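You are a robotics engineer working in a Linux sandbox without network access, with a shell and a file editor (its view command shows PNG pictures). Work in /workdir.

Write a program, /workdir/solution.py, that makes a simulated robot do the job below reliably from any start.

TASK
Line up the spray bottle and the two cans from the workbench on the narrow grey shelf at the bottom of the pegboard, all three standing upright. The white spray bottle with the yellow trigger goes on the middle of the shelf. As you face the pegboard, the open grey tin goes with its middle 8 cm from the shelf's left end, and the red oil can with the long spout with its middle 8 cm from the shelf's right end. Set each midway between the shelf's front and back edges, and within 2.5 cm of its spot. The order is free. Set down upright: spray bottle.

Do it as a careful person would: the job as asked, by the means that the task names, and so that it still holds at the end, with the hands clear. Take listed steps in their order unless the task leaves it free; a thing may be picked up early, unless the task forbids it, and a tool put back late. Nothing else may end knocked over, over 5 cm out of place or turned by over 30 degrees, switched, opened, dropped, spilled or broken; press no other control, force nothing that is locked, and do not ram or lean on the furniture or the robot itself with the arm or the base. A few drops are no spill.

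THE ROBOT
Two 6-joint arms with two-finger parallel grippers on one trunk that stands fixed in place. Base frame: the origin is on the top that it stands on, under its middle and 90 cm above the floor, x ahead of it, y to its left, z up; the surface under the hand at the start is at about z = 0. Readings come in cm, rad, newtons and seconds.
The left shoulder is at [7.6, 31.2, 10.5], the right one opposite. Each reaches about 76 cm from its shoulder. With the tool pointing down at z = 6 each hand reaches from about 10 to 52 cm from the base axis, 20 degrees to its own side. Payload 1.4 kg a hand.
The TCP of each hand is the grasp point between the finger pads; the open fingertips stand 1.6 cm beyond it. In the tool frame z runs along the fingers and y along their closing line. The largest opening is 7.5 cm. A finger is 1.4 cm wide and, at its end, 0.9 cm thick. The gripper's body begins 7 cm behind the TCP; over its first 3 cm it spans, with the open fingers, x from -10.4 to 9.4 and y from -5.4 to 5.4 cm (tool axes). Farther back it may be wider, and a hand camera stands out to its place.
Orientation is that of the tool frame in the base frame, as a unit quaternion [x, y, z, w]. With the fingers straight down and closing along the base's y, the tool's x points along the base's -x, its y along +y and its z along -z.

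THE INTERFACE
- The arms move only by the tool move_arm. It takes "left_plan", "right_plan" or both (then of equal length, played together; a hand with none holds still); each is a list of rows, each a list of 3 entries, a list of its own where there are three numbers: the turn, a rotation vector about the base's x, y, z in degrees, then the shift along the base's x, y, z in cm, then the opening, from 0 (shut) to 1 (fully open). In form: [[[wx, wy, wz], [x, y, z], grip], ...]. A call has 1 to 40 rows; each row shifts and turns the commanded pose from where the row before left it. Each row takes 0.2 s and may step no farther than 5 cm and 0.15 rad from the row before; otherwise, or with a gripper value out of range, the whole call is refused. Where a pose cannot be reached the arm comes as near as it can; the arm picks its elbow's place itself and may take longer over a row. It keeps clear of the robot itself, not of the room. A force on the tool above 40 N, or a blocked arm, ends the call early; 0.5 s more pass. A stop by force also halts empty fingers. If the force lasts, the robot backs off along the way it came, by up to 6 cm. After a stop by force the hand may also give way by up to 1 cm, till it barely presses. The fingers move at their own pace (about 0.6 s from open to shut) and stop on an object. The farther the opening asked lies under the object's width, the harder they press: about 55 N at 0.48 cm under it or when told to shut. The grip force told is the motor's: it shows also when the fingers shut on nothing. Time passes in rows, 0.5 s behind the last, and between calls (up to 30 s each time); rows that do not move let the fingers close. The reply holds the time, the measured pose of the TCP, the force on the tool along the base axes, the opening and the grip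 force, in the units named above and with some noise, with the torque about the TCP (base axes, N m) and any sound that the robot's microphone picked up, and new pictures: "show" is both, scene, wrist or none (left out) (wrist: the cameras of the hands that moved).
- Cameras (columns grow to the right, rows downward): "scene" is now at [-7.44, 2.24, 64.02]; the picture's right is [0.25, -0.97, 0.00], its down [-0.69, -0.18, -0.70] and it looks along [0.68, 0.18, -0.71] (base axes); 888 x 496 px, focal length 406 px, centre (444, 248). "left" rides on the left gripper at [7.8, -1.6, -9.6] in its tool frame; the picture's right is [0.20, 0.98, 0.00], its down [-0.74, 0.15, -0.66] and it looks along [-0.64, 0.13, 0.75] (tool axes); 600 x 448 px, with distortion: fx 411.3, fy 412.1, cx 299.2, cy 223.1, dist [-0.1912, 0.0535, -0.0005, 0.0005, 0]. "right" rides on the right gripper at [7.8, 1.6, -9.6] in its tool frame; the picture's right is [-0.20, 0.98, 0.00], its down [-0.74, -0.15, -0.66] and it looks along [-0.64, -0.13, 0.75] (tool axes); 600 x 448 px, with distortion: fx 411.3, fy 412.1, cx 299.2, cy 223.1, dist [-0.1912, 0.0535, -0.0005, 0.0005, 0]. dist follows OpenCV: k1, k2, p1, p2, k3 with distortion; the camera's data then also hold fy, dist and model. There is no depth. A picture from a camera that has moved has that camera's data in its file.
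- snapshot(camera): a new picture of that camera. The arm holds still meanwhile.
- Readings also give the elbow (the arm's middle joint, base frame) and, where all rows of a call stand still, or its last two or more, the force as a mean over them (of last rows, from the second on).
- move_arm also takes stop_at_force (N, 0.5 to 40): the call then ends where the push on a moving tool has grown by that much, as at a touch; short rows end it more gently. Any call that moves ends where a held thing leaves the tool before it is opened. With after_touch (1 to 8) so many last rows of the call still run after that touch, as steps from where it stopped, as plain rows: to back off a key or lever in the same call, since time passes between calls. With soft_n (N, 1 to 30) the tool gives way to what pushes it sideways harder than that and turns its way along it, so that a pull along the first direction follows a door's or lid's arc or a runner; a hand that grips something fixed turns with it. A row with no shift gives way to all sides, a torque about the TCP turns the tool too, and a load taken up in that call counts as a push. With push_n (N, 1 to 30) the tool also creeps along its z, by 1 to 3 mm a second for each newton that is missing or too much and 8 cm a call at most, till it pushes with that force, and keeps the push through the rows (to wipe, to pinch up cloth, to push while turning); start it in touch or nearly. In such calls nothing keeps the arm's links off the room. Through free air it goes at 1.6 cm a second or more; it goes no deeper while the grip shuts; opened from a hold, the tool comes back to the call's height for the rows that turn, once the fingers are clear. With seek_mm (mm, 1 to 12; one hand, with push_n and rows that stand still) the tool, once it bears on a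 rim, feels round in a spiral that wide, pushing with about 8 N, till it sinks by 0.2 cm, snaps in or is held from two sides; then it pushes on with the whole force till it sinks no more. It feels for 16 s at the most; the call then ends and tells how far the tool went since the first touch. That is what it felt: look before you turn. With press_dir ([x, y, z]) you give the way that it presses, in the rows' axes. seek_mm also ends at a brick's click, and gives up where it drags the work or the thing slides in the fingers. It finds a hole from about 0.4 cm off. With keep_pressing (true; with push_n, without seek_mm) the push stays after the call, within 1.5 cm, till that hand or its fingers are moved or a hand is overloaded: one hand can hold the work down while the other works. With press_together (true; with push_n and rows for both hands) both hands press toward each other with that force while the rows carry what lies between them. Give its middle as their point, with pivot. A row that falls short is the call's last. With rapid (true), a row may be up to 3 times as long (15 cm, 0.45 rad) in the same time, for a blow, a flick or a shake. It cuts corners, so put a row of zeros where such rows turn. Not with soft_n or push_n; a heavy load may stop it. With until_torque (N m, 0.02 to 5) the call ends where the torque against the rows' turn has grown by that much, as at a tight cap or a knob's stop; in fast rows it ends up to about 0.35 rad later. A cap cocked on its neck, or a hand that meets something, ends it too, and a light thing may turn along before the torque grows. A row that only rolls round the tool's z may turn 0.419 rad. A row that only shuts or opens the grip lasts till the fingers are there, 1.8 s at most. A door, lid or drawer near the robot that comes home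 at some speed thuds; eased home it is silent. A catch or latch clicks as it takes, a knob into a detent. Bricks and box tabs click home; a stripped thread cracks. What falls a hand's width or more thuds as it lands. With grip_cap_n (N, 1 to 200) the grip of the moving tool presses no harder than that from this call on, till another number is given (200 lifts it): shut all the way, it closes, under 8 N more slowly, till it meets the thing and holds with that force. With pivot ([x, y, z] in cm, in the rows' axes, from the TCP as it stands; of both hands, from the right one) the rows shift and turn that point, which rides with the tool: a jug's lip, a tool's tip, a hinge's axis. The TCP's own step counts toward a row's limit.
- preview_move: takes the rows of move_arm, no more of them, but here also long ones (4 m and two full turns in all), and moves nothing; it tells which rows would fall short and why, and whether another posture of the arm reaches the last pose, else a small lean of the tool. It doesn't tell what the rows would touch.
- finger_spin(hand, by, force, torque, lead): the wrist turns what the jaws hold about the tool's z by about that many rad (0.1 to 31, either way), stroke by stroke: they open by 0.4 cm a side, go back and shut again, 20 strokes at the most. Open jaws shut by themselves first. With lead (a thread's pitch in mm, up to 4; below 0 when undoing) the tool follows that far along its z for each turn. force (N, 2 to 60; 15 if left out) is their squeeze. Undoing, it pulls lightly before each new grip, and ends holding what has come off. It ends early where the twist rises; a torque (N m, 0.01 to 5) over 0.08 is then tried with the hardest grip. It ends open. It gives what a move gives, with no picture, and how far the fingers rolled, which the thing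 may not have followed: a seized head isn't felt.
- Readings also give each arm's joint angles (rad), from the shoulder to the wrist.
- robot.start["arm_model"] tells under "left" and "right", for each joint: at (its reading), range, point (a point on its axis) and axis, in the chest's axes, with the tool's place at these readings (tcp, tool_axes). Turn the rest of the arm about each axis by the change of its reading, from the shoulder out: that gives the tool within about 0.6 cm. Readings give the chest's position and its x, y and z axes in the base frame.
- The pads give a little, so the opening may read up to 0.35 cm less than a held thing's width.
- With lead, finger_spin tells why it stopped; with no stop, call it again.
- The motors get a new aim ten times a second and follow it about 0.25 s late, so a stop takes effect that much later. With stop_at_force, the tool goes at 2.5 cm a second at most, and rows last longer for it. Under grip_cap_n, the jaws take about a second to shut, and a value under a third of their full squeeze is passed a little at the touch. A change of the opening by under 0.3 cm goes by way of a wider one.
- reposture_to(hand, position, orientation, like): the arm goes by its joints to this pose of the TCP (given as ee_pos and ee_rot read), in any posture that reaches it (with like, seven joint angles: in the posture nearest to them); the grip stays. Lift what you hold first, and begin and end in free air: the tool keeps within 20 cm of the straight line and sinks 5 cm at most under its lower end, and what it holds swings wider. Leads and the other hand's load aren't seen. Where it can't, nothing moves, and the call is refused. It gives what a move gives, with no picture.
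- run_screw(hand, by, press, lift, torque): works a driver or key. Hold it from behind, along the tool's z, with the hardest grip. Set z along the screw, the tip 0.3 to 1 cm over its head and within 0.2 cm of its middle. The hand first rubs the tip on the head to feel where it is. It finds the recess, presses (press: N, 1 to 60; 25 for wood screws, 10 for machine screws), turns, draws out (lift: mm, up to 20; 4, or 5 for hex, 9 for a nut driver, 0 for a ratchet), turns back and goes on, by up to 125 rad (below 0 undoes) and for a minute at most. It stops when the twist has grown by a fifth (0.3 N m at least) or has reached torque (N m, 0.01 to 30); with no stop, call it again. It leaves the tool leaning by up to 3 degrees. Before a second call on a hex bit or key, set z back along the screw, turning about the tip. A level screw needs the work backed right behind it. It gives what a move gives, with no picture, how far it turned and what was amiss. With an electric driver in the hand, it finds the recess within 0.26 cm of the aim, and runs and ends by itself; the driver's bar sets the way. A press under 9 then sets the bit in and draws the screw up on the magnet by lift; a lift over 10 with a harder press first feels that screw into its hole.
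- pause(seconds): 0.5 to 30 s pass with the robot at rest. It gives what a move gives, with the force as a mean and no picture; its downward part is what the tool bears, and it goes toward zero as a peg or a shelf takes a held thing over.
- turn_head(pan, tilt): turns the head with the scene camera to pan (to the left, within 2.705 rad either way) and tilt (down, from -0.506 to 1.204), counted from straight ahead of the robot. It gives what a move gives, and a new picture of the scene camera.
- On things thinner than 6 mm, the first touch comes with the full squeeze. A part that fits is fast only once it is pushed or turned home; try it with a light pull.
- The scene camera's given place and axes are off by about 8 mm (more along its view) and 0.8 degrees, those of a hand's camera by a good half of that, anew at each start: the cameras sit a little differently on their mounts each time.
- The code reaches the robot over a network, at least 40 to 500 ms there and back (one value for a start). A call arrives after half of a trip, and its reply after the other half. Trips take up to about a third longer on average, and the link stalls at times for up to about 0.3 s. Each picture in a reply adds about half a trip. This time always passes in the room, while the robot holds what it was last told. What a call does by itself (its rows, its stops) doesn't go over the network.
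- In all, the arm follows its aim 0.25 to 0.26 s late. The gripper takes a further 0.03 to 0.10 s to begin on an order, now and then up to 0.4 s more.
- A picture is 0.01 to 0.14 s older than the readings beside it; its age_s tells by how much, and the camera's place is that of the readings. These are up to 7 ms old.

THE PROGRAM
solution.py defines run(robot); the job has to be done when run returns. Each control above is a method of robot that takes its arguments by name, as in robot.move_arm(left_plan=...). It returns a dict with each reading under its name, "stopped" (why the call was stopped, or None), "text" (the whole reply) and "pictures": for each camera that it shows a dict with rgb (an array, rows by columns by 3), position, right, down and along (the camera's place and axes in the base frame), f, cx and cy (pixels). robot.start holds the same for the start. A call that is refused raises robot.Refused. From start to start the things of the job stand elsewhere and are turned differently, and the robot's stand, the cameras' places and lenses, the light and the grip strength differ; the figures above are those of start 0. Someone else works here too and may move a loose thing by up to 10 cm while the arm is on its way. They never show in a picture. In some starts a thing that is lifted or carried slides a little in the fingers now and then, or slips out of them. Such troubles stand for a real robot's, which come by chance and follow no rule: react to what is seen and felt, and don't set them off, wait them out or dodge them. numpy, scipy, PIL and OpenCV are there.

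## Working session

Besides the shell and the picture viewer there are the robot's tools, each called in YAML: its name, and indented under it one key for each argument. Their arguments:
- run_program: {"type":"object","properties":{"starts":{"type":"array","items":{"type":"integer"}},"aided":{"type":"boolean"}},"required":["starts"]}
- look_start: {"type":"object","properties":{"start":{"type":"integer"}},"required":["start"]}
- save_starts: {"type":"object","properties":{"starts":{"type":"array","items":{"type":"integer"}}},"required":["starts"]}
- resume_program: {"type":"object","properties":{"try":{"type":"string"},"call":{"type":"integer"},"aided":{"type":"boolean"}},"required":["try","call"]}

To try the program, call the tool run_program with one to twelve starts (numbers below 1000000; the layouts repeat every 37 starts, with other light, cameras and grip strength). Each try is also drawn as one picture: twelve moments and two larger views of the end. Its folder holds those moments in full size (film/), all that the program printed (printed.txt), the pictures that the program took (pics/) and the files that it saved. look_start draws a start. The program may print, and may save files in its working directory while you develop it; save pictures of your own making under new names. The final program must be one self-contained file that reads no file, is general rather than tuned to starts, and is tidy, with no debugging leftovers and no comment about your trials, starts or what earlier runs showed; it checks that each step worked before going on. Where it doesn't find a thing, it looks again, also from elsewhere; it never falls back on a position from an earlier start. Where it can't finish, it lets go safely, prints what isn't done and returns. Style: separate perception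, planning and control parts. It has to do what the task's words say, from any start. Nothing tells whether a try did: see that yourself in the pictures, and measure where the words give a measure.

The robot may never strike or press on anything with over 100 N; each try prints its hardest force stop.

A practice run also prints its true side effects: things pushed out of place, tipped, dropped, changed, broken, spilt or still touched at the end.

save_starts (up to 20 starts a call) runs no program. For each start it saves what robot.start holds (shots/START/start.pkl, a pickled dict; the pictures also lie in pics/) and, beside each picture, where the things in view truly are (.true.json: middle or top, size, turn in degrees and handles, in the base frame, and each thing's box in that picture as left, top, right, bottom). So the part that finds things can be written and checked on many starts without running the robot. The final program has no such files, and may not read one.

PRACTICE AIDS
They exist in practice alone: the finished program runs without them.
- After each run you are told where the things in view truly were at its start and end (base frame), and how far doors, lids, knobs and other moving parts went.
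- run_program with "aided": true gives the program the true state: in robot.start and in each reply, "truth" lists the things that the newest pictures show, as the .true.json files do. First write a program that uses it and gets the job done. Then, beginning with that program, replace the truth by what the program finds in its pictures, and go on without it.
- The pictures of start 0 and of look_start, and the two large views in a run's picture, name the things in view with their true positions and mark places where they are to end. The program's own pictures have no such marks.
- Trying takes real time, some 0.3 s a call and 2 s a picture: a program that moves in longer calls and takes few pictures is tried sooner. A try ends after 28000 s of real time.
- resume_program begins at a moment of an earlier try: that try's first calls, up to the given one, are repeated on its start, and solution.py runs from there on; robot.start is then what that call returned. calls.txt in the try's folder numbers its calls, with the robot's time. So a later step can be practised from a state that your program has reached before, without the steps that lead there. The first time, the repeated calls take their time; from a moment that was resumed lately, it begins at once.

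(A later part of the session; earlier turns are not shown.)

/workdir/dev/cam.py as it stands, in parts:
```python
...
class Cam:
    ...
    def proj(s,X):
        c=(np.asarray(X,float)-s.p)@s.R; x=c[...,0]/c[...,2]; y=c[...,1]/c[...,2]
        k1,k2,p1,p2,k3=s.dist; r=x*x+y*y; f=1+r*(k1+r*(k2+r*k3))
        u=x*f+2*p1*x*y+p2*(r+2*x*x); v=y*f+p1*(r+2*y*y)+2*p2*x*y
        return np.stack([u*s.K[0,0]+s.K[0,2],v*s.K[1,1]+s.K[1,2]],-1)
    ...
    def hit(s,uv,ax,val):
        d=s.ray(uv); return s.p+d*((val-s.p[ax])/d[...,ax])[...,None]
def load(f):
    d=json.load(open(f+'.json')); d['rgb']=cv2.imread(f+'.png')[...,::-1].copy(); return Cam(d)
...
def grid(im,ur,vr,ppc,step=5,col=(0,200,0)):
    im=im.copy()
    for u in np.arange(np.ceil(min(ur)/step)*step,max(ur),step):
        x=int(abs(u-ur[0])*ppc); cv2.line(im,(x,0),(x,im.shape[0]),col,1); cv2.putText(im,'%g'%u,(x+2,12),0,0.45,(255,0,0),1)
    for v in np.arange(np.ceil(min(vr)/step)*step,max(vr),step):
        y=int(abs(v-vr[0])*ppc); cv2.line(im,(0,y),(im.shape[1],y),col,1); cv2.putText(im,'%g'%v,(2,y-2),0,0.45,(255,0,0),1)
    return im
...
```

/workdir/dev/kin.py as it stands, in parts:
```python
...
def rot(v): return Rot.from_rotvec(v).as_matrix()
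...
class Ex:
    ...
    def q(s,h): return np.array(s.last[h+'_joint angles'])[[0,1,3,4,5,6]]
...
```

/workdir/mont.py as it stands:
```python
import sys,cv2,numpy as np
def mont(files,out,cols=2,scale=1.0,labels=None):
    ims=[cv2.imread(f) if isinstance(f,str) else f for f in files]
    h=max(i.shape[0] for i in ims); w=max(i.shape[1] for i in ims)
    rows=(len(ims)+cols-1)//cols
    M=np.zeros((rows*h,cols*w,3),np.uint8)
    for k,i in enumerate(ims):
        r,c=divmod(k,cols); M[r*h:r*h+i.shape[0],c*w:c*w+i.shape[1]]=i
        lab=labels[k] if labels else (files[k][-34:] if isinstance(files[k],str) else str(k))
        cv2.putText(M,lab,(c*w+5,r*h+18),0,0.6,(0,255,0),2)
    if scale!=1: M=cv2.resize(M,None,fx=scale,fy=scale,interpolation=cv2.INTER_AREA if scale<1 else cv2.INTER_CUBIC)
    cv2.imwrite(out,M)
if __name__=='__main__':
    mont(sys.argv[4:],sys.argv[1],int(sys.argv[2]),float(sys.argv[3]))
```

View /workdir/v/a.png

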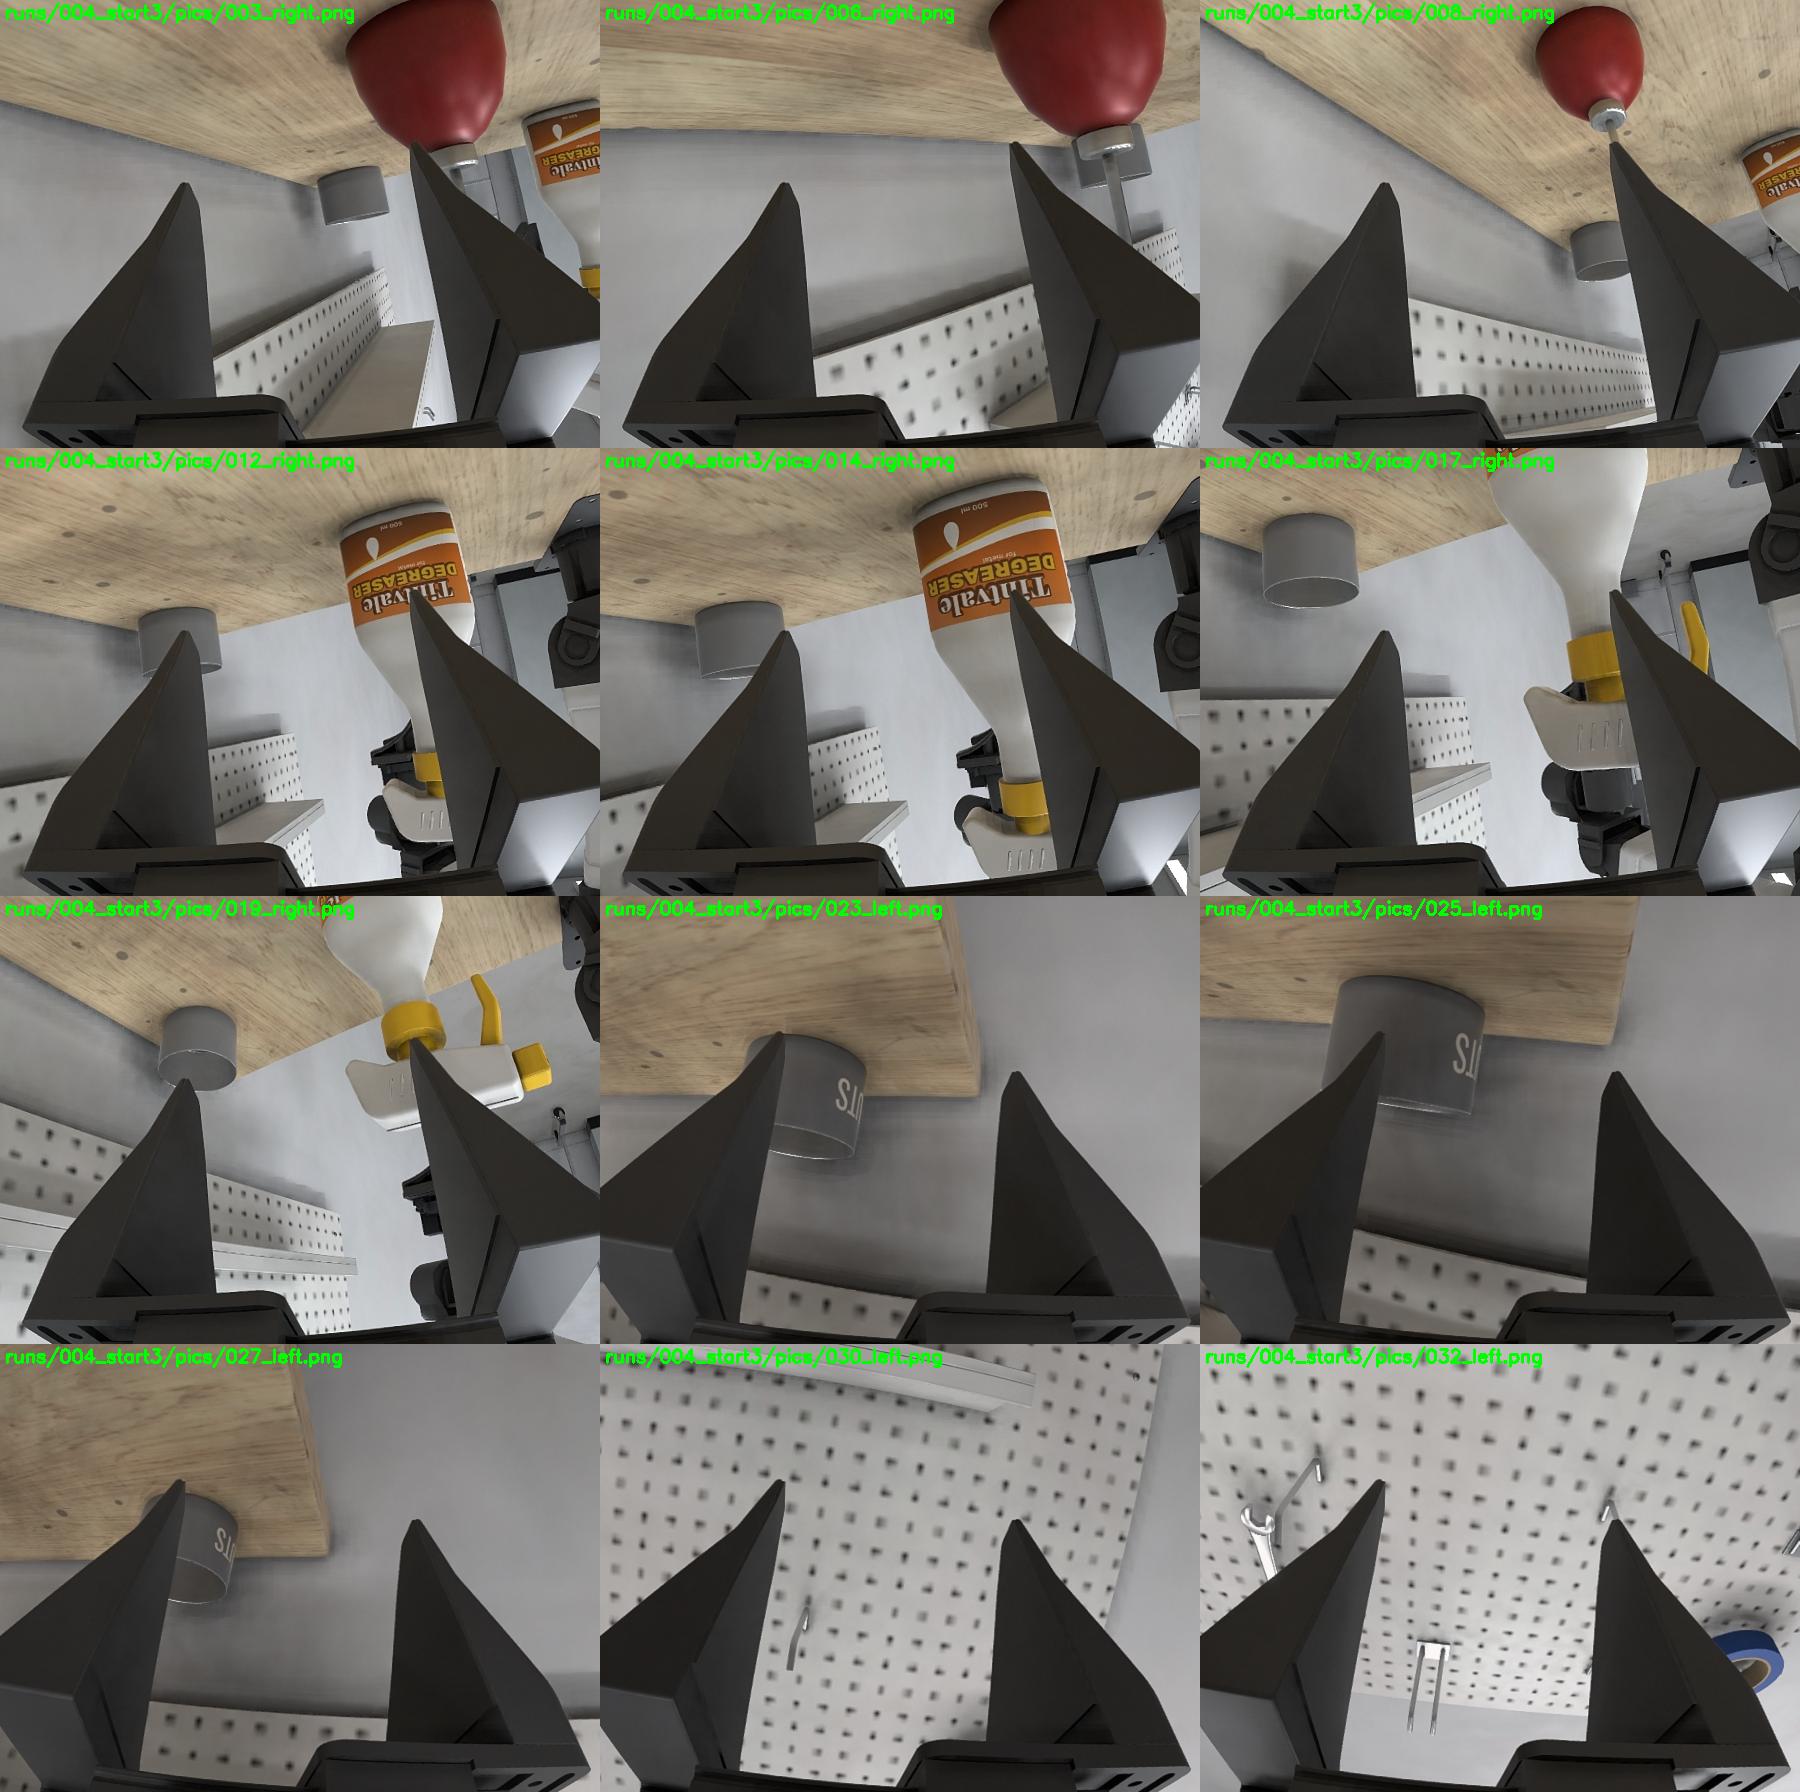

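View /workdir/v/b.png

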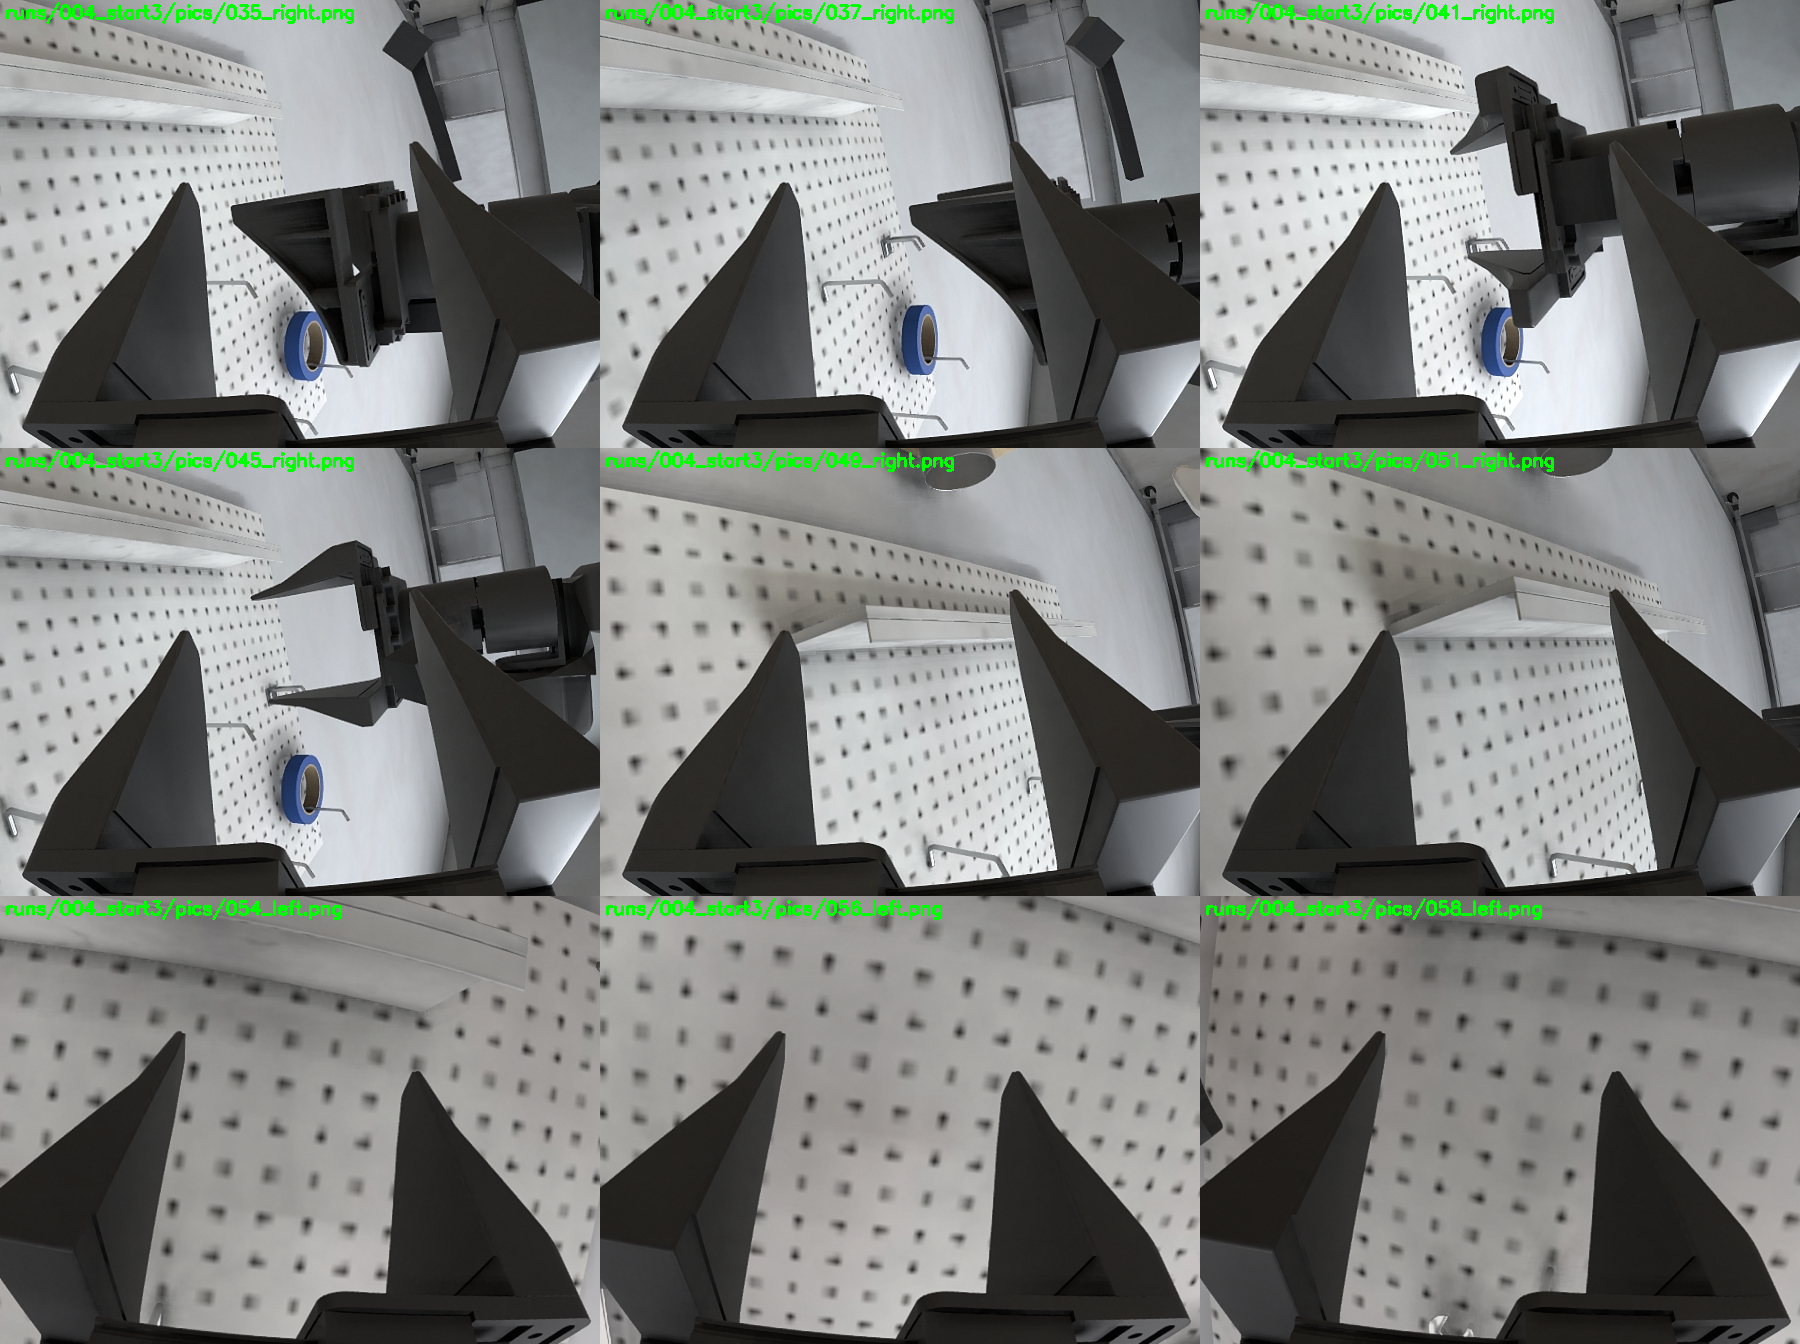

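```bash
cd /workdir; cat > dev/lat.py <<'E'
from cam import *
from kin import rot,rvec
import copy
from scipy.optimize import least_squares
from scipy.spatial import cKDTree
from scipy import ndimage
def holes(c,bx,yr,zr):
    ppc=6.
    Y,Z=np.meshgrid(np.arange(*yr,1/ppc),np.arange(*zr,1/ppc)); X=np.stack([np.full_like(Y,bx),Y,Z],-1)
    cc=(X-c.p)@c.R; ok=(cc[...,2]>1)&(np.hypot(cc[...,0],cc[...,1])<1.8*cc[...,2])
    m=c.proj(X).astype(np.float32); h,w=c.rgb.shape[:2]
    ok&=(m[...,0]>1)&(m[...,0]<w-2)&(m[...,1]>1)&(m[...,1]<h-2); m[~ok]=-9
    g=cv2.remap(cv2.GaussianBlur(c.rgb.mean(2).astype(np.float32),(0,0),0.7),m[...,0],m[...,1],cv2.INTER_LINEAR)
    g=np.log(g+8); s=cv2.GaussianBlur(g,(0,0),1.5)
    a=np.linspace(0,2*np.pi,12,endpoint=False)
    ring=np.stack([np.roll(s,(int(round(6.5*np.sin(t))),int(round(6.5*np.cos(t)))),(0,1)) for t in a])
    resp=ring.min(0)-s
    pk=(s==cv2.erode(s,np.ones((7,7))))&(resp>0.04)&(ring.max(0)-ring.min(0)<0.2)
    out=[]
    for r,k in zip(*np.nonzero(pk)):
        if min(r,k)<6 or r>=g.shape[0]-6 or k>=g.shape[1]-6: continue
        W=np.clip(np.median(ring[:,r,k])-g[r-4:r+5,k-4:k+5]-0.02,0,None); 
        out.append((Y[r-4:r+5,k-4:k+5].ravel()@W.ravel()/W.sum(),Z[r-4:r+5,k-4:k+5].ravel()@W.ravel()/W.sum()))
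    return np.array(out).reshape(-1,2)
def index(P):
    T=cKDTree(P); nb=[[] for _ in P]
    for d in ((1,0),(0,1)):
        dist,j=T.query(P+2.5*np.array(d))
        for i in np.nonzero(dist<0.7)[0]: nb[i].append((j[i],np.array(d))); nb[j[i]].append((i,-np.array(d)))
    seen=set(); best={}
    for i in range(len(P)):
        if i in seen: continue
        comp={i:np.zeros(2,int)}; q=[i]
        for a in q:
            for b,d in nb[a]:
                if b not in comp: comp[b]=comp[a]+d; q.append(b)
        seen|=set(comp)
        if len(comp)>len(best): best=comp
    return np.array(list(best)),np.array(list(best.values()))
def moved(c,x,piv):
    d=copy.copy(c); R=rot(x[:3]); d.R=R@c.R; d.p=piv+R@(c.p-piv)+x[3:]; return d
def fit(c,b0,piv=None):
    "b0: a hole's place"
    piv=c.p if piv is None else piv
    P=holes(c,b0[0],(b0[1]-50,b0[1]+50),(10,82))
    if len(P)<8: return None
    k,ij=index(P)
    if len(k)<8: return None
    uv=c.proj(np.c_[np.full(len(P),b0[0]),P])
    ij=ij+np.round(np.median((P[k]-b0[1:])/2.5-ij,0))
    x=np.zeros(6)
    for it in range(3):
        G=b0[1:]+2.5*ij
        x=least_squares(lambda x:(moved(c,x,piv).hit(uv[k],0,b0[0])[:,1:]-G).ravel(),x,loss='soft_l1',f_scale=0.1).x
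        x[4:]-=2.5*np.round(x[4:]/2.5)
        H=(moved(c,x,piv).hit(uv,0,b0[0])[:,1:]-b0[1:])/2.5; e=2.5*np.linalg.norm(H-np.round(H),axis=1); k=np.nonzero(e<0.35)[0]; ij=np.round(H[k])
    return moved(c,x,piv),x,len(k),len(P),np.sqrt(np.mean(e[k]**2)),ij
def truth(i):
    T={}
    for c in ['left','right','scene']:
        for t in json.load(open(f'shots/{i}/pics/000_{c}.true.json'))['things']: T[t['name']]=t
    if 'pegboard shelf' not in T:
        s=T['bench scale']['centre']; T['pegboard shelf']={'top':[s[0]+5.4,s[1]+67,25.8]}
    return T
E
cat > dev/t1.py <<'E'
import sys; sys.path.insert(0,'dev')
from lat import *
A=[]
for i in range(37):
    c=load(f'shots/{i}/pics/000_scene'); sh=truth(i)['pegboard shelf']['top']
    r=fit(c,np.array([sh[0]+4.8,sh[1]+1.25,26.5]))
    if r: print(i,np.degrees(r[1][:3]).round(2),r[1][3:].round(2),r[2:5],r[5].min(0),r[5].max(0)); A.append(r[1])
A=np.array(A); print(A.mean(0),A.std(0),np.median(A,0))
E
python3 dev/t1.py
```

```text
0 [-0.24  0.09 -0.46] [-0.57  0.22  0.  ] (287, 288, np.float64(0.04525080745889969)) [-15.  -4.] [15.  8.]
1 [ 0.49 -0.27  0.14] [ 0.71 -0.08 -0.45] (359, 360, np.float64(0.03962568740472902)) [-15.  -4.] [15. 11.]
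2 [-0.78  0.31 -0.24] [-0.93 -0.18 -0.68] (289, 291, np.float64(0.04408521125052392)) [-15.  -4.] [15.  9.]
3 [-0.34 -0.2  -0.36] [0.81 0.46 0.62] (287, 289, np.float64(0.04717047146057215)) [-15.  -4.] [15.  8.]
4 [ 0.71 -0.33 -0.5 ] [ 0.78  0.65 -0.18] (428, 431, np.float64(0.03862110324325061)) [-15.  -4.] [15. 14.]
5 [0.88 0.35 0.63] [ 0.8   0.91 -0.87] (374, 377, np.float64(0.03921120756359424)) [-15.  -4.] [15. 12.]
6 [-0.18  0.07 -0.34] [-0.48  0.57  0.27] (254, 258, np.float64(0.04996480337150152)) [-15.  -4.] [15.  7.]
7 [ 0.28 -0.3  -0.45] [ 0.86  0.19 -0.18] (416, 422, np.float64(0.051875168560781226)) [-15.  -4.] [15. 13.]
8 [ 0.1   0.49 -0.05] [1.21 0.18 0.59] (438, 441, np.float64(0.051886491123423244)) [-15.  -3.] [15. 14.]
9 [-0.27  0.07 -0.52] [ 1.21 -0.12 -0.72] (342, 344, np.float64(0.041753421448923016)) [-15.  -4.] [15. 10.]
10 [ 0.05 -0.03 -0.08] [ 0.91  1.02 -0.64] (308, 312, np.float64(0.0476380688901971)) [-15.  -4.] [15. 10.]
11 [ 1.13 -0.89  0.18] [ 1.07 -1.04 -1.23] (481, 484, np.float64(0.03749761529351138)) [-16.  -4.] [14. 17.]
12 [-0.48 -0.35  0.1 ] [ 1.26  0.25 -0.52] (328, 331, np.float64(0.04430467415494285)) [-15.  -4.] [15. 11.]
13 [ 0.04 -0.34  0.48] [ 0.99  0.97 -1.12] (346, 354, np.float64(0.043518799168624216)) [-15.  -4.] [15. 11.]
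14 [-0.93  0.69 -0.47] [ 0.84  0.75 -0.36] (280, 282, np.float64(0.04243710600026457)) [-15.  -4.] [15. 10.]
15 [-0.53  0.46  0.23] [ 0.05 -0.14  0.4 ] (277, 280, np.float64(0.04861569564985174)) [-15.  -4.] [15.  9.]
16 [ 0.09 -0.44  0.02] [0.86 0.85 0.28] (413, 415, np.float64(0.04757284600876084)) [-15.  -4.] [15. 13.]
17 [-0.72 -0.59 -0.12] [ 0.55  0.51 -1.04] (368, 371, np.float64(0.04249765083035738)) [-15.  -4.] [15. 11.]
18 [-0.84  0.74  0.69] [-0.33  0.4  -0.46] (386, 388, np.float64(0.04389140833750757)) [-15.  -4.] [15. 13.]
19 [0.92 0.09 0.18] [-0.35 -0.49 -0.14] (320, 322, np.float64(0.03895759657292142)) [-15.  -4.] [15. 10.]
20 [-0.38  0.27 -0.2 ] [ 0.93  0.53 -1.23] (330, 331, np.float64(0.04832118614269651)) [-15.  -4.] [15. 10.]
21 [-0.1  -0.57 -0.81] [ 1.02 -0.55 -0.59] (472, 478, np.float64(0.048839752304655426)) [-15.  -4.] [15. 16.]
22 [0.35 0.77 0.07] [ 0.24  0.14 -0.37] (256, 259, np.float64(0.0397586943829219)) [-15.  -4.] [15.  9.]
23 [-0.32  0.66  0.94] [ 0.72 -0.11 -0.77] (285, 288, np.float64(0.0496070810532055)) [-15.  -4.] [15.  9.]
24 [-0.4   0.06 -0.27] [ 0.77  0.25 -0.11] (342, 343, np.float64(0.04105670514729654)) [-15.  -4.] [15. 11.]
25 [ 0.58  0.21 -0.44] [1.21 0.07 1.24] (429, 431, np.float64(0.046657519518701035)) [-15.  -3.] [15. 15.]
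26 [0.39 0.79 0.07] [ 0.49 -0.4  -0.11] (411, 413, np.float64(0.04600795786414589)) [-15.  -4.] [15. 13.]
27 [ 0.21 -1.18 -0.03] [ 0.4   0.01 -0.37] (441, 442, np.float64(0.044014647534840405)) [-15.  -4.] [15. 17.]
28 [ 0.21 -0.04 -0.02] [ 0.97  0.4  -0.63] (303, 306, np.float64(0.04978343297610363)) [-15.  -4.] [15.  9.]
29 [0.3  0.38 0.34] [1.67 0.31 1.14] (382, 385, np.float64(0.04375328625025224)) [-15.  -3.] [15. 13.]
30 [ 0.69 -1.07 -0.19] [ 0.61 -0.1  -0.35] (429, 431, np.float64(0.04578257361339146)) [-15.  -4.] [15. 14.]
31 [ 0.07 -0.37  0.09] [ 2.66 -0.71  0.55] (383, 387, np.float64(0.038348207878558346)) [-16.  -3.] [14. 13.]
32 [ 0.62  0.24 -0.57] [ 1.43 -0.15  1.14] (410, 412, np.float64(0.037894222845354916)) [-15.  -3.] [15. 14.]
33 [ 0.29 -0.04 -0.03] [ 1.03  0.92 -1.08] (352, 355, np.float64(0.042504289557065214)) [-15.  -4.] [15. 10.]
34 [-0.29 -0.68 -0.1 ] [ 2.22  0.3  -1.25] (419, 422, np.float64(0.044206103365512395)) [-15.  -4.] [15. 14.]
35 [ 0.34 -0.68  0.84] [ 0.67  0.73 -0.17] (327, 331, np.float64(0.03989884047334175)) [-15.  -4.] [15. 11.]
36 [ 0.61 -0.64 -0.41] [0.07 0.07 0.36] (299, 301, np.float64(0.04368641548176009)) [-15.  -4.] [15.  9.]
[ 0.00120199 -0.00107307 -0.00078702  0.73986195  0.20485762 -0.24398043] [0.00897772 0.00896345 0.00696721 0.70444852 0.48248307 0.66461037] [ 1.59218167e-03 -5.72983936e-04 -8.27482757e-04  8.08443409e-01
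  2.21907681e-01 -3.64412420e-01]
```

```bash
cd /workdir; cat > dev/t2.py <<'E'
import sys; sys.path.insert(0,'dev')
from lat import *
np.set_printoptions(suppress=True,linewidth=200)
for run,i in (('003_start0',0),('004_start3',3)):
  sh=truth(i)['pegboard shelf']['top']
  for tag,r in pickle.load(open(f'runs/{run}/log.pkl','rb')):
    for h,d in r['pictures'].items():
        if h=='scene' or h+'_ee_pos' not in r: 
            if h!='scene': print(tag,list(r))
            continue
        c=Cam(d); p=np.array(r[h+'_ee_pos']); R=Rot.from_quat(r[h+'_ee_rot']).as_matrix()
        f=fit(c,np.array([sh[0]+4.8,sh[1]+1.25,26.5]),p)
        if f: print(tag,h,p,'rot',np.degrees(f[1][:3]).round(1),'tool',np.degrees(f[1][:3]@R).round(1),'t',f[1][3:].round(2),f[2:4],round(f[4],2),np.round(r[h+'_joint angles'],2))
E
python3 dev/t2.py
```

```text
r4 right [ 25.56 -10.51  28.22] rot [-1.2  6.8 -0.8] tool [-1.5  1.1  6.7] t [ 0.32 -0.18  0.94] (291, 292) 0.06 [ 0.26 -0.38  0.    1.83  1.06  0.43 -0.9 ]
l1 left [31.86 40.13 23.94] rot [-5.7  0.4  1.6] tool [ 1.4  1.4 -5.6] t [-0.18 -0.54 -1.09] (89, 90) 0.05 [-0.52 -0.65  0.    2.12  0.66  1.27 -0.18]
l2 left [38.05 31.91 23.76] rot [-5.   1.5  1.7] tool [ 1.1  1.5 -5.1] t [-0.49 -0.08 -1.21] (61, 61) 0.05 [-0.1  -0.51  0.    2.08  0.53  1.48 -0.05]
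l3 left [37.96 32.12 23.91] rot [-5.2  2.  -0.1] tool [ 1.1  2.  -5.1] t [ 0.14 -0.17  1.07] (92, 92) 0.06 [-0.12 -0.74  0.    2.45  0.04  1.46 -0.03]
l4 left [35.94 31.94 24.  ] rot [-4.   1.4  3.7] tool [ 1.1  1.4 -5.3] t [-0.62 -0.14 -0.55] (56, 57) 0.07 [-0.08 -0.22  0.    1.62  1.11  1.52 -0.06]
snap1 ['stopped', 'text', 'taken', 'pictures']
snap2 ['stopped', 'text', 'taken', 'pictures']
snap3 ['stopped', 'text', 'taken', 'pictures']
snap5 ['stopped', 'text', 'taken', 'pictures']
snap6 ['stopped', 'text', 'taken', 'pictures']
snap7 ['stopped', 'text', 'taken', 'pictures']
snap8 ['stopped', 'text', 'taken', 'pictures']
snap10 ['stopped', 'text', 'taken', 'pictures']
snap11 ['stopped', 'text', 'taken', 'pictures']
snap12 ['stopped', 'text', 'taken', 'pictures']
snap13 ['stopped', 'text', 'taken', 'pictures']
snap14 ['stopped', 'text', 'taken', 'pictures']
snap15 ['stopped', 'text', 'taken', 'pictures']
snap16 ['stopped', 'text', 'taken', 'pictures']
snap18 ['stopped', 'text', 'taken', 'pictures']
snap20 ['stopped', 'text', 'taken', 'pictures']
snap22 ['stopped', 'text', 'taken', 'pictures']
snap23 ['stopped', 'text', 'taken', 'pictures']
snap24 ['stopped', 'text', 'taken', 'pictures']
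snap25 ['stopped', 'text', 'taken', 'pictures']
snap26 ['stopped', 'text', 'taken', 'pictures']
```

```bash
cd /workdir; cat > dev/t2.py <<'E'
import sys; sys.path.insert(0,'dev')
from lat import *
np.set_printoptions(suppress=True,linewidth=200)
for run,i in (('004_start3',3),):
  sh=truth(i)['pegboard shelf']['top']; last={}
  for tag,r in pickle.load(open(f'runs/{run}/log.pkl','rb')):
    last.update(r)
    for h,d in r['pictures'].items():
        if h=='scene': continue
        c=Cam(d); p=np.array(last[h+'_ee_pos']); R=Rot.from_quat(last[h+'_ee_rot']).as_matrix()
        f=fit(c,np.array([sh[0]+4.8,sh[1]+1.25,26.5]),p)
        if f: print(tag,h,p,'rot',np.degrees(f[1][:3]).round(1),'tool',np.degrees(f[1][:3]@R).round(1),'t',f[1][3:].round(2),f[2:4],round(f[4],2),np.round(last[h+'_joint angles'],2),((c.p-p)@R).round(2))
for i in range(8):
    s=pickle.load(open(f'shots/{i}/start.pkl','rb')); d=s['pictures']['left']; c=Cam(d); p=np.array(s['left_ee_pos']); R=Rot.from_quat(s['left_ee_rot']).as_matrix()
    print(d['f'],d['cx'],d['cy'],d['dist'],((c.p-p)@R).round(2),(R.T@c.R).round(3).ravel())
E
python3 dev/t2.py; python3 mont.py v/a.png 4 0.7 shots/{0..11}/pics/000_left.png
```

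```text
snap1 right [ 41.59 -17.11   8.42] rot [-1.9  2.8 -2. ] tool [-0.1  2.3  3.1] t [0.02 0.54 0.2 ] (47, 49) 0.09 [ 0.11  0.21  0.    1.85  0.78  0.78 -1.15] [ 7.81  1.68 -9.71]
snap2 right [ 39.21 -18.6    8.38] rot [-0.3  2.4 -2.7] tool [0.9 1.8 3. ] t [0.18 0.5  0.15] (35, 35) 0.05 [ 0.15 -0.12  0.    2.26  0.3   1.05 -0.53] [ 7.81  1.68 -9.8 ]
snap3 right [ 38.24 -20.89  17.69] rot [-1.7  1.4 -2.5] tool [0.4 2.1 2.6] t [0.03 0.53 0.16] (82, 82) 0.07 [ 0.19  0.13  0.    1.48  1.29  1.19 -0.98] [ 7.8   1.7  -9.76]
snap5 right [25.97 -0.31 11.38] rot [-1.6  1.1 -2.7] tool [1.3 1.7 2.4] t [ 0.43  0.07 -0.11] (52, 52) 0.04 [ 0.86 -0.13  0.    2.13  0.43  1.2  -0.4 ] [ 7.77  1.7  -9.71]
snap6 right [25.67  4.58  9.88] rot [-1.5  1.1 -2.7] tool [1.4 1.7 2.4] t [ 0.48  0.05 -0.12] (38, 39) 0.04 [ 0.95 -0.01  0.    2.11  0.25  1.24 -0.32] [ 7.76  1.68 -9.7 ]
snap7 right [25.79  8.62 17.78] rot [-1.6  1.  -2.9] tool [1.6 1.8 2.5] t [ 0.33 -0.19 -0.16] (54, 55) 0.04 [ 1.02  0.11  0.    1.66  0.62  1.31 -0.28] [ 7.74  1.7  -9.69]
snap8 right [25.46  6.95 24.74] rot [-1.6 -0.2 -2.9] tool [1.9 1.4 2.3] t [ 0.37 -0.04 -0.03] (69, 70) 0.05 [ 1.07  0.53  0.    0.65  1.53  1.5  -0.13] [ 7.8   1.76 -9.76]
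snap13 left [30.02 37.98 35.93] rot [-0.5  0.6 -0.6] tool [ 0.7  0.6 -0.1] t [ 0.56 -0.27 -0.08] (158, 161) 0.03 [-0.58 -0.45  0.    1.47  1.16  1.08 -0.33] [ 7.77 -1.59 -9.66]
snap14 left [34.   23.7  38.03] rot [ 2.1  0.9 -0.3] tool [0.3 0.9 2.1] t [ 0.39 -0.05 -0.23] (182, 182) 0.04 [ 0.5  -0.76  0.    2.03  0.3   2.06 -0.  ] [ 7.82 -1.58 -9.61]
snap15 right [25.8   8.69 37.16] rot [-1.3  1.6 -2.4] tool [1.4 1.7 2.3] t [ 0.08  0.02 -0.46] (175, 177) 0.05 [ 1.02  0.25  0.    0.76  1.16  1.33 -0.15] [ 7.75  1.7  -9.71]
snap16 right [31.94  7.65 35.73] rot [-1.6  2.1 -2.4] tool [1.2 1.9 2.8] t [ 0.06  0.12 -0.44] (210, 213) 0.04 [ 0.82  0.3   0.    0.81  1.07  1.09 -0.3 ] [ 7.82  1.69 -9.69]
snap18 right [26.1   8.62 37.33] rot [-1.3  1.6 -2.4] tool [1.3 1.7 2.4] t [ 0.11  0.01 -0.45] (192, 195) 0.05 [ 1.01  0.25  0.    0.76  1.15  1.32 -0.17] [ 7.75  1.7  -9.72]
snap20 right [26.07  8.61 37.36] rot [-1.3  1.6 -2.4] tool [1.3 1.6 2.4] t [ 0.11  0.01 -0.44] (196, 200) 0.05 [ 1.01  0.25  0.    0.76  1.15  1.32 -0.17] [ 7.76  1.68 -9.72]
snap22 right [35.71 -8.19 29.34] rot [-0.9  2.  -2.8] tool [1.2 1.7 2.8] t [ 0.08  0.21 -0.16] (197, 197) 0.05 [ 0.5  -0.04  0.    1.35  1.06  1.17 -0.38] [ 7.82  1.71 -9.74]
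snap23 right [40.33 -7.63 29.5 ] rot [-1.   2.1 -2.5] tool [1.  1.8 2.7] t [-0.11  0.34 -0.17] (172, 173) 0.05 [ 0.43  0.16  0.    1.12  1.13  1.09 -0.47] [ 7.77  1.69 -9.74]
snap24 left [42.02 38.04 33.  ] rot [-0.1  1.1 -0.4] tool [0.4 1.1 0.2] t [ 0.34 -0.14 -0.03] (58, 58) 0.03 [-0.3  -0.03  0.    1.21  1.1   1.35 -0.18] [ 7.77 -1.6  -9.65]
snap25 left [41.97 21.99 36.74] rot [ 1.5  1.3 -0.8] tool [0.1 1.3 1.7] t [ 0.29  0.12 -0.24] (82, 82) 0.04 [ 0.33 -0.19  0.    1.38  0.85  1.86  0.15] [ 7.77 -1.59 -9.65]
snap26 left [41.83  8.23 34.79] rot [ 2.1  0.9 -0.7] tool [-0.3  1.5  1.8] t [ 0.31  0.28 -0.26] (78, 78) 0.04 [0.63 0.01 0.   1.23 0.86 1.82 0.15] [ 7.75 -1.57 -9.66]
411.3 299.2 223.1 [-0.1912  0.0535 -0.0005  0.0005  0.    ] [ 7.83 -1.64 -9.7 ] [ 0.203 -0.739 -0.642  0.979  0.152  0.135 -0.002 -0.656  0.755]
411.3 299.2 223.1 [-0.1912  0.0535 -0.0005  0.0005  0.    ] [ 7.79 -1.63 -9.7 ] [ 0.202 -0.739 -0.643  0.979  0.153  0.131  0.002 -0.656  0.755]
411.3 299.2 223.1 [-0.1912  0.0535 -0.0005  0.0005  0.    ] [ 7.81 -1.6  -9.68] [ 0.203 -0.739 -0.642  0.979  0.152  0.134 -0.001 -0.656  0.755]
411.3 299.2 223.1 [-0.1912  0.0535 -0.0005  0.0005  0.    ] [ 7.83 -1.6  -9.7 ] [ 0.201 -0.739 -0.643  0.98   0.153  0.131  0.002 -0.656  0.755]
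411.3 299.2 223.1 [-0.1912  0.0535 -0.0005  0.0005  0.    ] [ 7.8  -1.62 -9.7 ] [ 0.201 -0.738 -0.644  0.98   0.151  0.133 -0.001 -0.658  0.753]
411.3 299.2 223.1 [-0.1912  0.0535 -0.0005  0.0005  0.    ] [ 7.87 -1.58 -9.68] [ 0.203 -0.738 -0.644  0.979  0.155  0.131  0.003 -0.657  0.754]
411.3 299.2 223.1 [-0.1912  0.0535 -0.0005  0.0005  0.    ] [ 7.77 -1.61 -9.69] [ 0.204 -0.739 -0.642  0.979  0.155  0.133  0.001 -0.656  0.755]
411.3 299.2 223.1 [-0.1912  0.0535 -0.0005  0.0005  0.    ] [ 7.88 -1.61 -9.7 ] [ 0.202 -0.738 -0.644  0.979  0.15   0.134 -0.002 -0.658  0.753]
```

View /workdir/v/a.png

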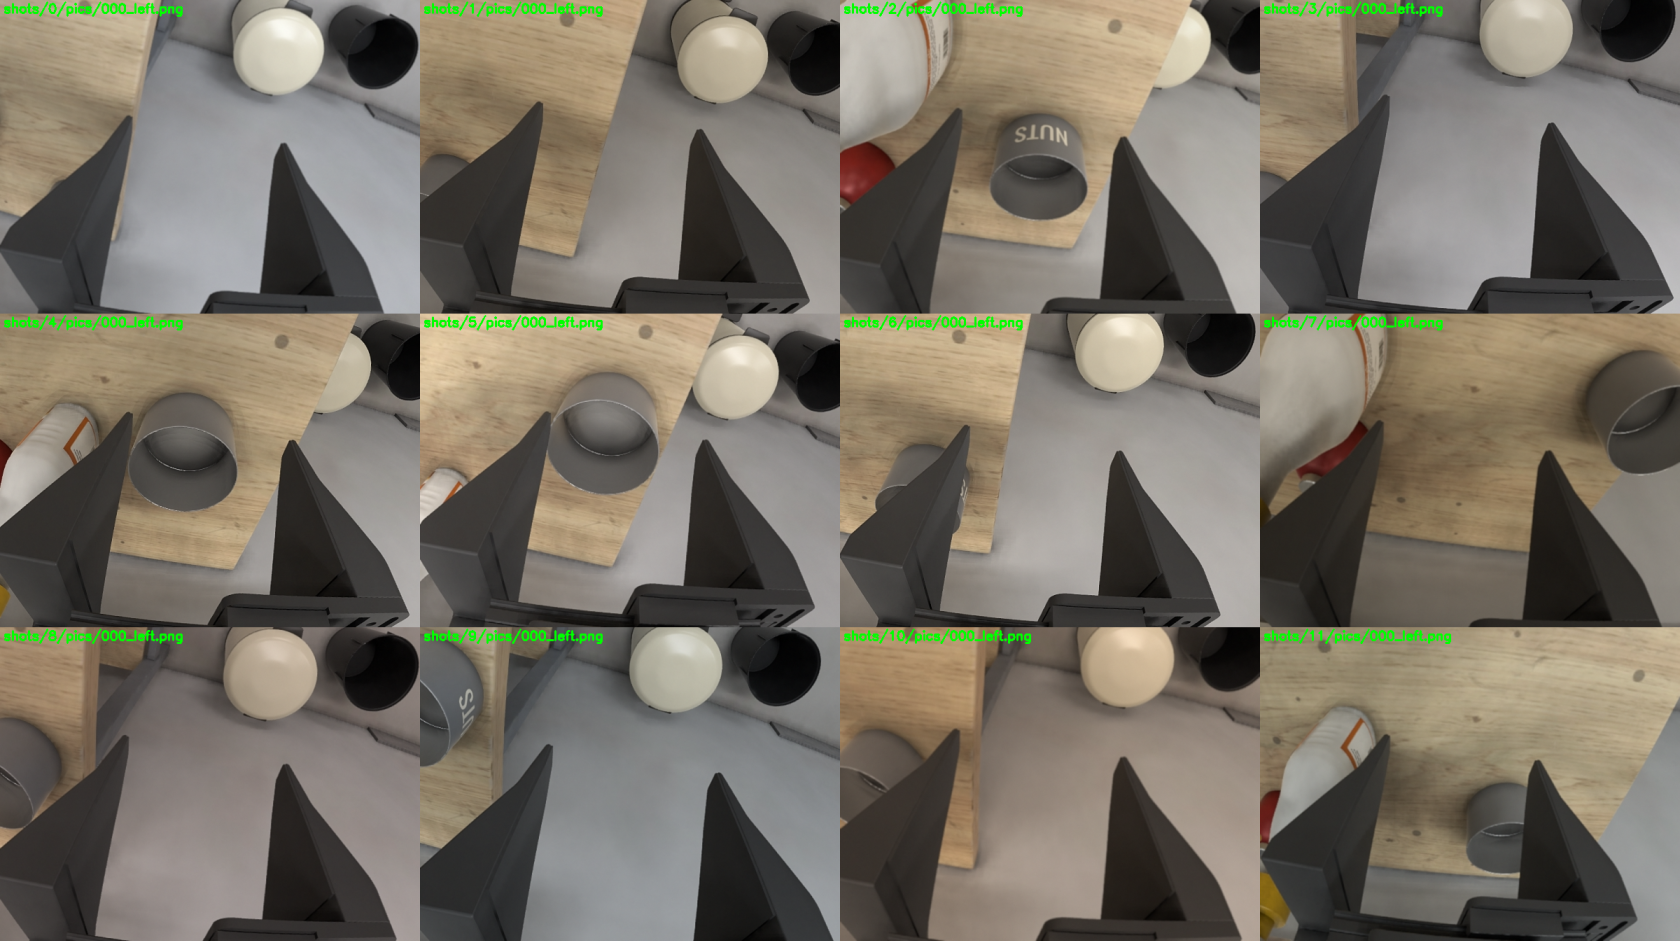

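```bash
cd /workdir; sed -i 's/2\.5\b/PITCH/g; s/^import copy/import copy\nPITCH=2.54/' dev/lat.py; sed -i 's/sh\[0\]+4.8,sh\[1\]+1.25,26.5/sh[0]+5.0,sh[1]+1.1,26.4/' dev/t1.py dev/t2.py; python3 dev/t1.py | tail -2; python3 dev/t2.py | head -18 | cut -c1-130
cat > dev/t3.py <<'E'
import sys; sys.path.insert(0,'dev')
from lat import *
C={}
for run,i in (('003_start0',0),('004_start3',3)):
  sh=truth(i)['pegboard shelf']['top']; last={}
  for tag,r in pickle.load(open(f'runs/{run}/log.pkl','rb')):
    last.update(r)
    for h,d in r['pictures'].items():
        c=Cam(d); p=c.p if h=='scene' else np.array(last[h+'_ee_pos'])
        f=fit(c,np.array([sh[0]+5,sh[1]+1.1,26.4]),p)
        C[(i,tag,h)]=(c,f[0] if f else None,{k:v for k,v in last.items() if k!='pictures'})
pickle.dump(C,open('v/C.pkl','wb')); print(list(C))
def crop(k,x0,y0,w,h,s):
    im=cv2.resize(C[k][0].rgb[y0:y0+h,x0:x0+w],None,fx=s,fy=s,interpolation=cv2.INTER_CUBIC).astype(float)
    lo,hi=np.percentile(im,[30,99.5]); im=np.clip((im-lo)/(hi-lo)*200+55,0,255).astype(np.uint8)
    return grid(im,(x0-.5,x0+w-.5),(y0-.5,y0+h-.5),s,20)
from importlib import import_module; sys.path.insert(0,'.')
from mont import mont
mont([crop((3,'snap23','right'),180,110,160,100,5)[...,::-1].copy(),crop((3,'snap22','right'),160,130,160,100,5)[...,::-1].copy(),crop((3,'snap24','left'),400,20,160,100,5)[...,::-1].copy(),crop((0,'l3','left'),440,200,160,120,5)[...,::-1].copy()],'v/a.png',2,labels=['']*4)
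E
python3 dev/t3.py
```

```text
36 [ 0.6  -0.63 -0.41] [-0.69 -0.56  0.87] (298, 300, np.float64(0.044264155725292784)) [-15.  -4.] [15.  9.]
[ 0.00120016 -0.00106537 -0.00079097 -0.05243969 -0.25883656  0.05444264] [0.00897566 0.00896016 0.00697617 0.70824879 0.52288215 0.58270704] [ 0.001596   -0.00058257 -0.00080911  0.01691413 -0.31179843  0.0563993 ]
snap1 right [ 41.59 -17.11   8.42] rot [-1.9  2.7 -1.9] tool [-0.1  2.4  3. ] t [ 0.05 -0.34 -0.12] (47, 48) 0.1 [ 0.11  0.21  0. 
snap2 right [ 39.21 -18.6    8.38] rot [-0.3  2.4 -2.7] tool [0.9 1.8 3. ] t [ 0.02 -0.44 -0.21] (34, 34) 0.05 [ 0.15 -0.12  0.   
snap3 right [ 38.24 -20.89  17.69] rot [-1.7  1.4 -2.6] tool [0.4 2.1 2.6] t [-0.1  -0.48  0.02] (82, 82) 0.07 [ 0.19  0.13  0.   
snap5 right [25.97 -0.31 11.38] rot [-1.6  1.  -2.6] tool [1.3 1.7 2.4] t [ 0.17 -0.64 -0.43] (49, 50) 0.04 [ 0.86 -0.13  0.    2.
snap6 right [25.67  4.58  9.88] rot [-1.5  1.1 -2.6] tool [1.4 1.7 2.4] t [ 0.2  -0.6  -0.46] (38, 39) 0.04 [ 0.95 -0.01  0.    2.
snap7 right [25.79  8.62 17.78] rot [-1.6  0.9 -2.8] tool [1.5 1.8 2.5] t [ 0.08 -0.75 -0.39] (54, 54) 0.04 [ 1.02  0.11  0.    1.
snap8 right [25.46  6.95 24.74] rot [-1.6 -0.2 -2.9] tool [1.9 1.4 2.3] t [ 0.04 -0.6  -0.07] (69, 71) 0.05 [ 1.07  0.53  0.    0.
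snap12 left [31.46 37.65 13.71] rot [-1.   0.4 -4.1] tool [2.4 0.  3.5] t [ 1.79  0.37 -0.13] (8, 8) 0.02 [-0.34 -0.15  0.    1.91
snap13 left [30.02 37.98 35.93] rot [-0.5  0.6 -0.6] tool [ 0.8  0.6 -0.1] t [ 0.21 -0.21 -0.06] (159, 161) 0.04 [-0.58 -0.45  0. 
snap14 left [34.   23.7  38.03] rot [ 2.1  0.9 -0.3] tool [0.3 0.9 2.1] t [ 0.15 -0.21 -0.28] (180, 180) 0.04 [ 0.5  -0.76  0.    
snap15 right [25.8   8.69 37.16] rot [-1.3  1.6 -2.4] tool [1.4 1.7 2.3] t [-0.24 -0.54 -0.41] (172, 174) 0.05 [ 1.02  0.25  0.   
snap16 right [31.94  7.65 35.73] rot [-1.6  2.1 -2.4] tool [1.2 1.9 2.8] t [-0.14 -0.46 -0.42] (215, 217) 0.04 [ 0.82  0.3   0.   
snap18 right [26.1   8.62 37.33] rot [-1.3  1.6 -2.4] tool [1.3 1.7 2.4] t [-0.2  -0.55 -0.39] (189, 192) 0.05 [ 1.01  0.25  0.   
snap20 right [26.07  8.61 37.36] rot [-1.3  1.6 -2.4] tool [1.3 1.7 2.4] t [-0.19 -0.56 -0.39] (193, 197) 0.05 [ 1.01  0.25  0.   
snap22 right [35.71 -8.19 29.34] rot [-0.9  2.  -2.8] tool [1.2 1.7 2.8] t [-0.12 -0.59 -0.21] (197, 197) 0.05 [ 0.5  -0.04  0.   
snap23 right [40.33 -7.63 29.5 ] rot [-1.   2.1 -2.5] tool [1.  1.8 2.7] t [-0.23 -0.45 -0.21] (170, 171) 0.05 [ 0.43  0.16  0.   
snap24 left [42.02 38.04 33.  ] rot [-0.1  1.1 -0.4] tool [0.4 1.1 0.2] t [ 0.19 -0.08 -0.02] (59, 59) 0.04 [-0.3  -0.03  0.    1.
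snap25 left [41.97 21.99 36.74] rot [ 1.5  1.3 -0.8] tool [0.1 1.3 1.7] t [ 0.13 -0.07 -0.22] (82, 82) 0.04 [ 0.33 -0.19  0.    1.
[(0, 'start', 'scene'), (0, 'start', 'right'), (0, 'start', 'left'), (0, 'h', 'scene'), (0, 'r2', 'scene'), (0, 'r3', 'scene'), (0, 'r4', 'scene'), (0, 'r4', 'right'), (0, 'l1', 'scene'), (0, 'l1', 'left'), (0, 'l2', 'scene'), (0, 'l2', 'left'), (0, 'l3', 'scene'), (0, 'l3', 'left'), (0, 'l4', 'scene'), (0, 'l4', 'left'), (3, 'start', 'scene'), (3, 'start', 'right'), (3, 'start', 'left'), (3, 'snap1', 'right'), (3, 'snap2', 'right'), (3, 'snap3', 'right'), (3, 'snap5', 'right'), (3, 'snap6', 'right'), (3, 'snap7', 'right'), (3, 'snap8', 'right'), (3, 'snap10', 'left'), (3, 'snap11', 'left'), (3, 'snap12', 'left'), (3, 'snap13', 'left'), (3, 'snap14', 'left'), (3, 'snap15', 'right'), (3, 'snap16', 'right'), (3, 'snap18', 'right'), (3, 'snap20', 'right'), (3, 'snap22', 'right'), (3, 'snap23', 'right'), (3, 'snap24', 'left'), (3, 'snap25', 'left'), (3, 'snap26', 'left')]
```

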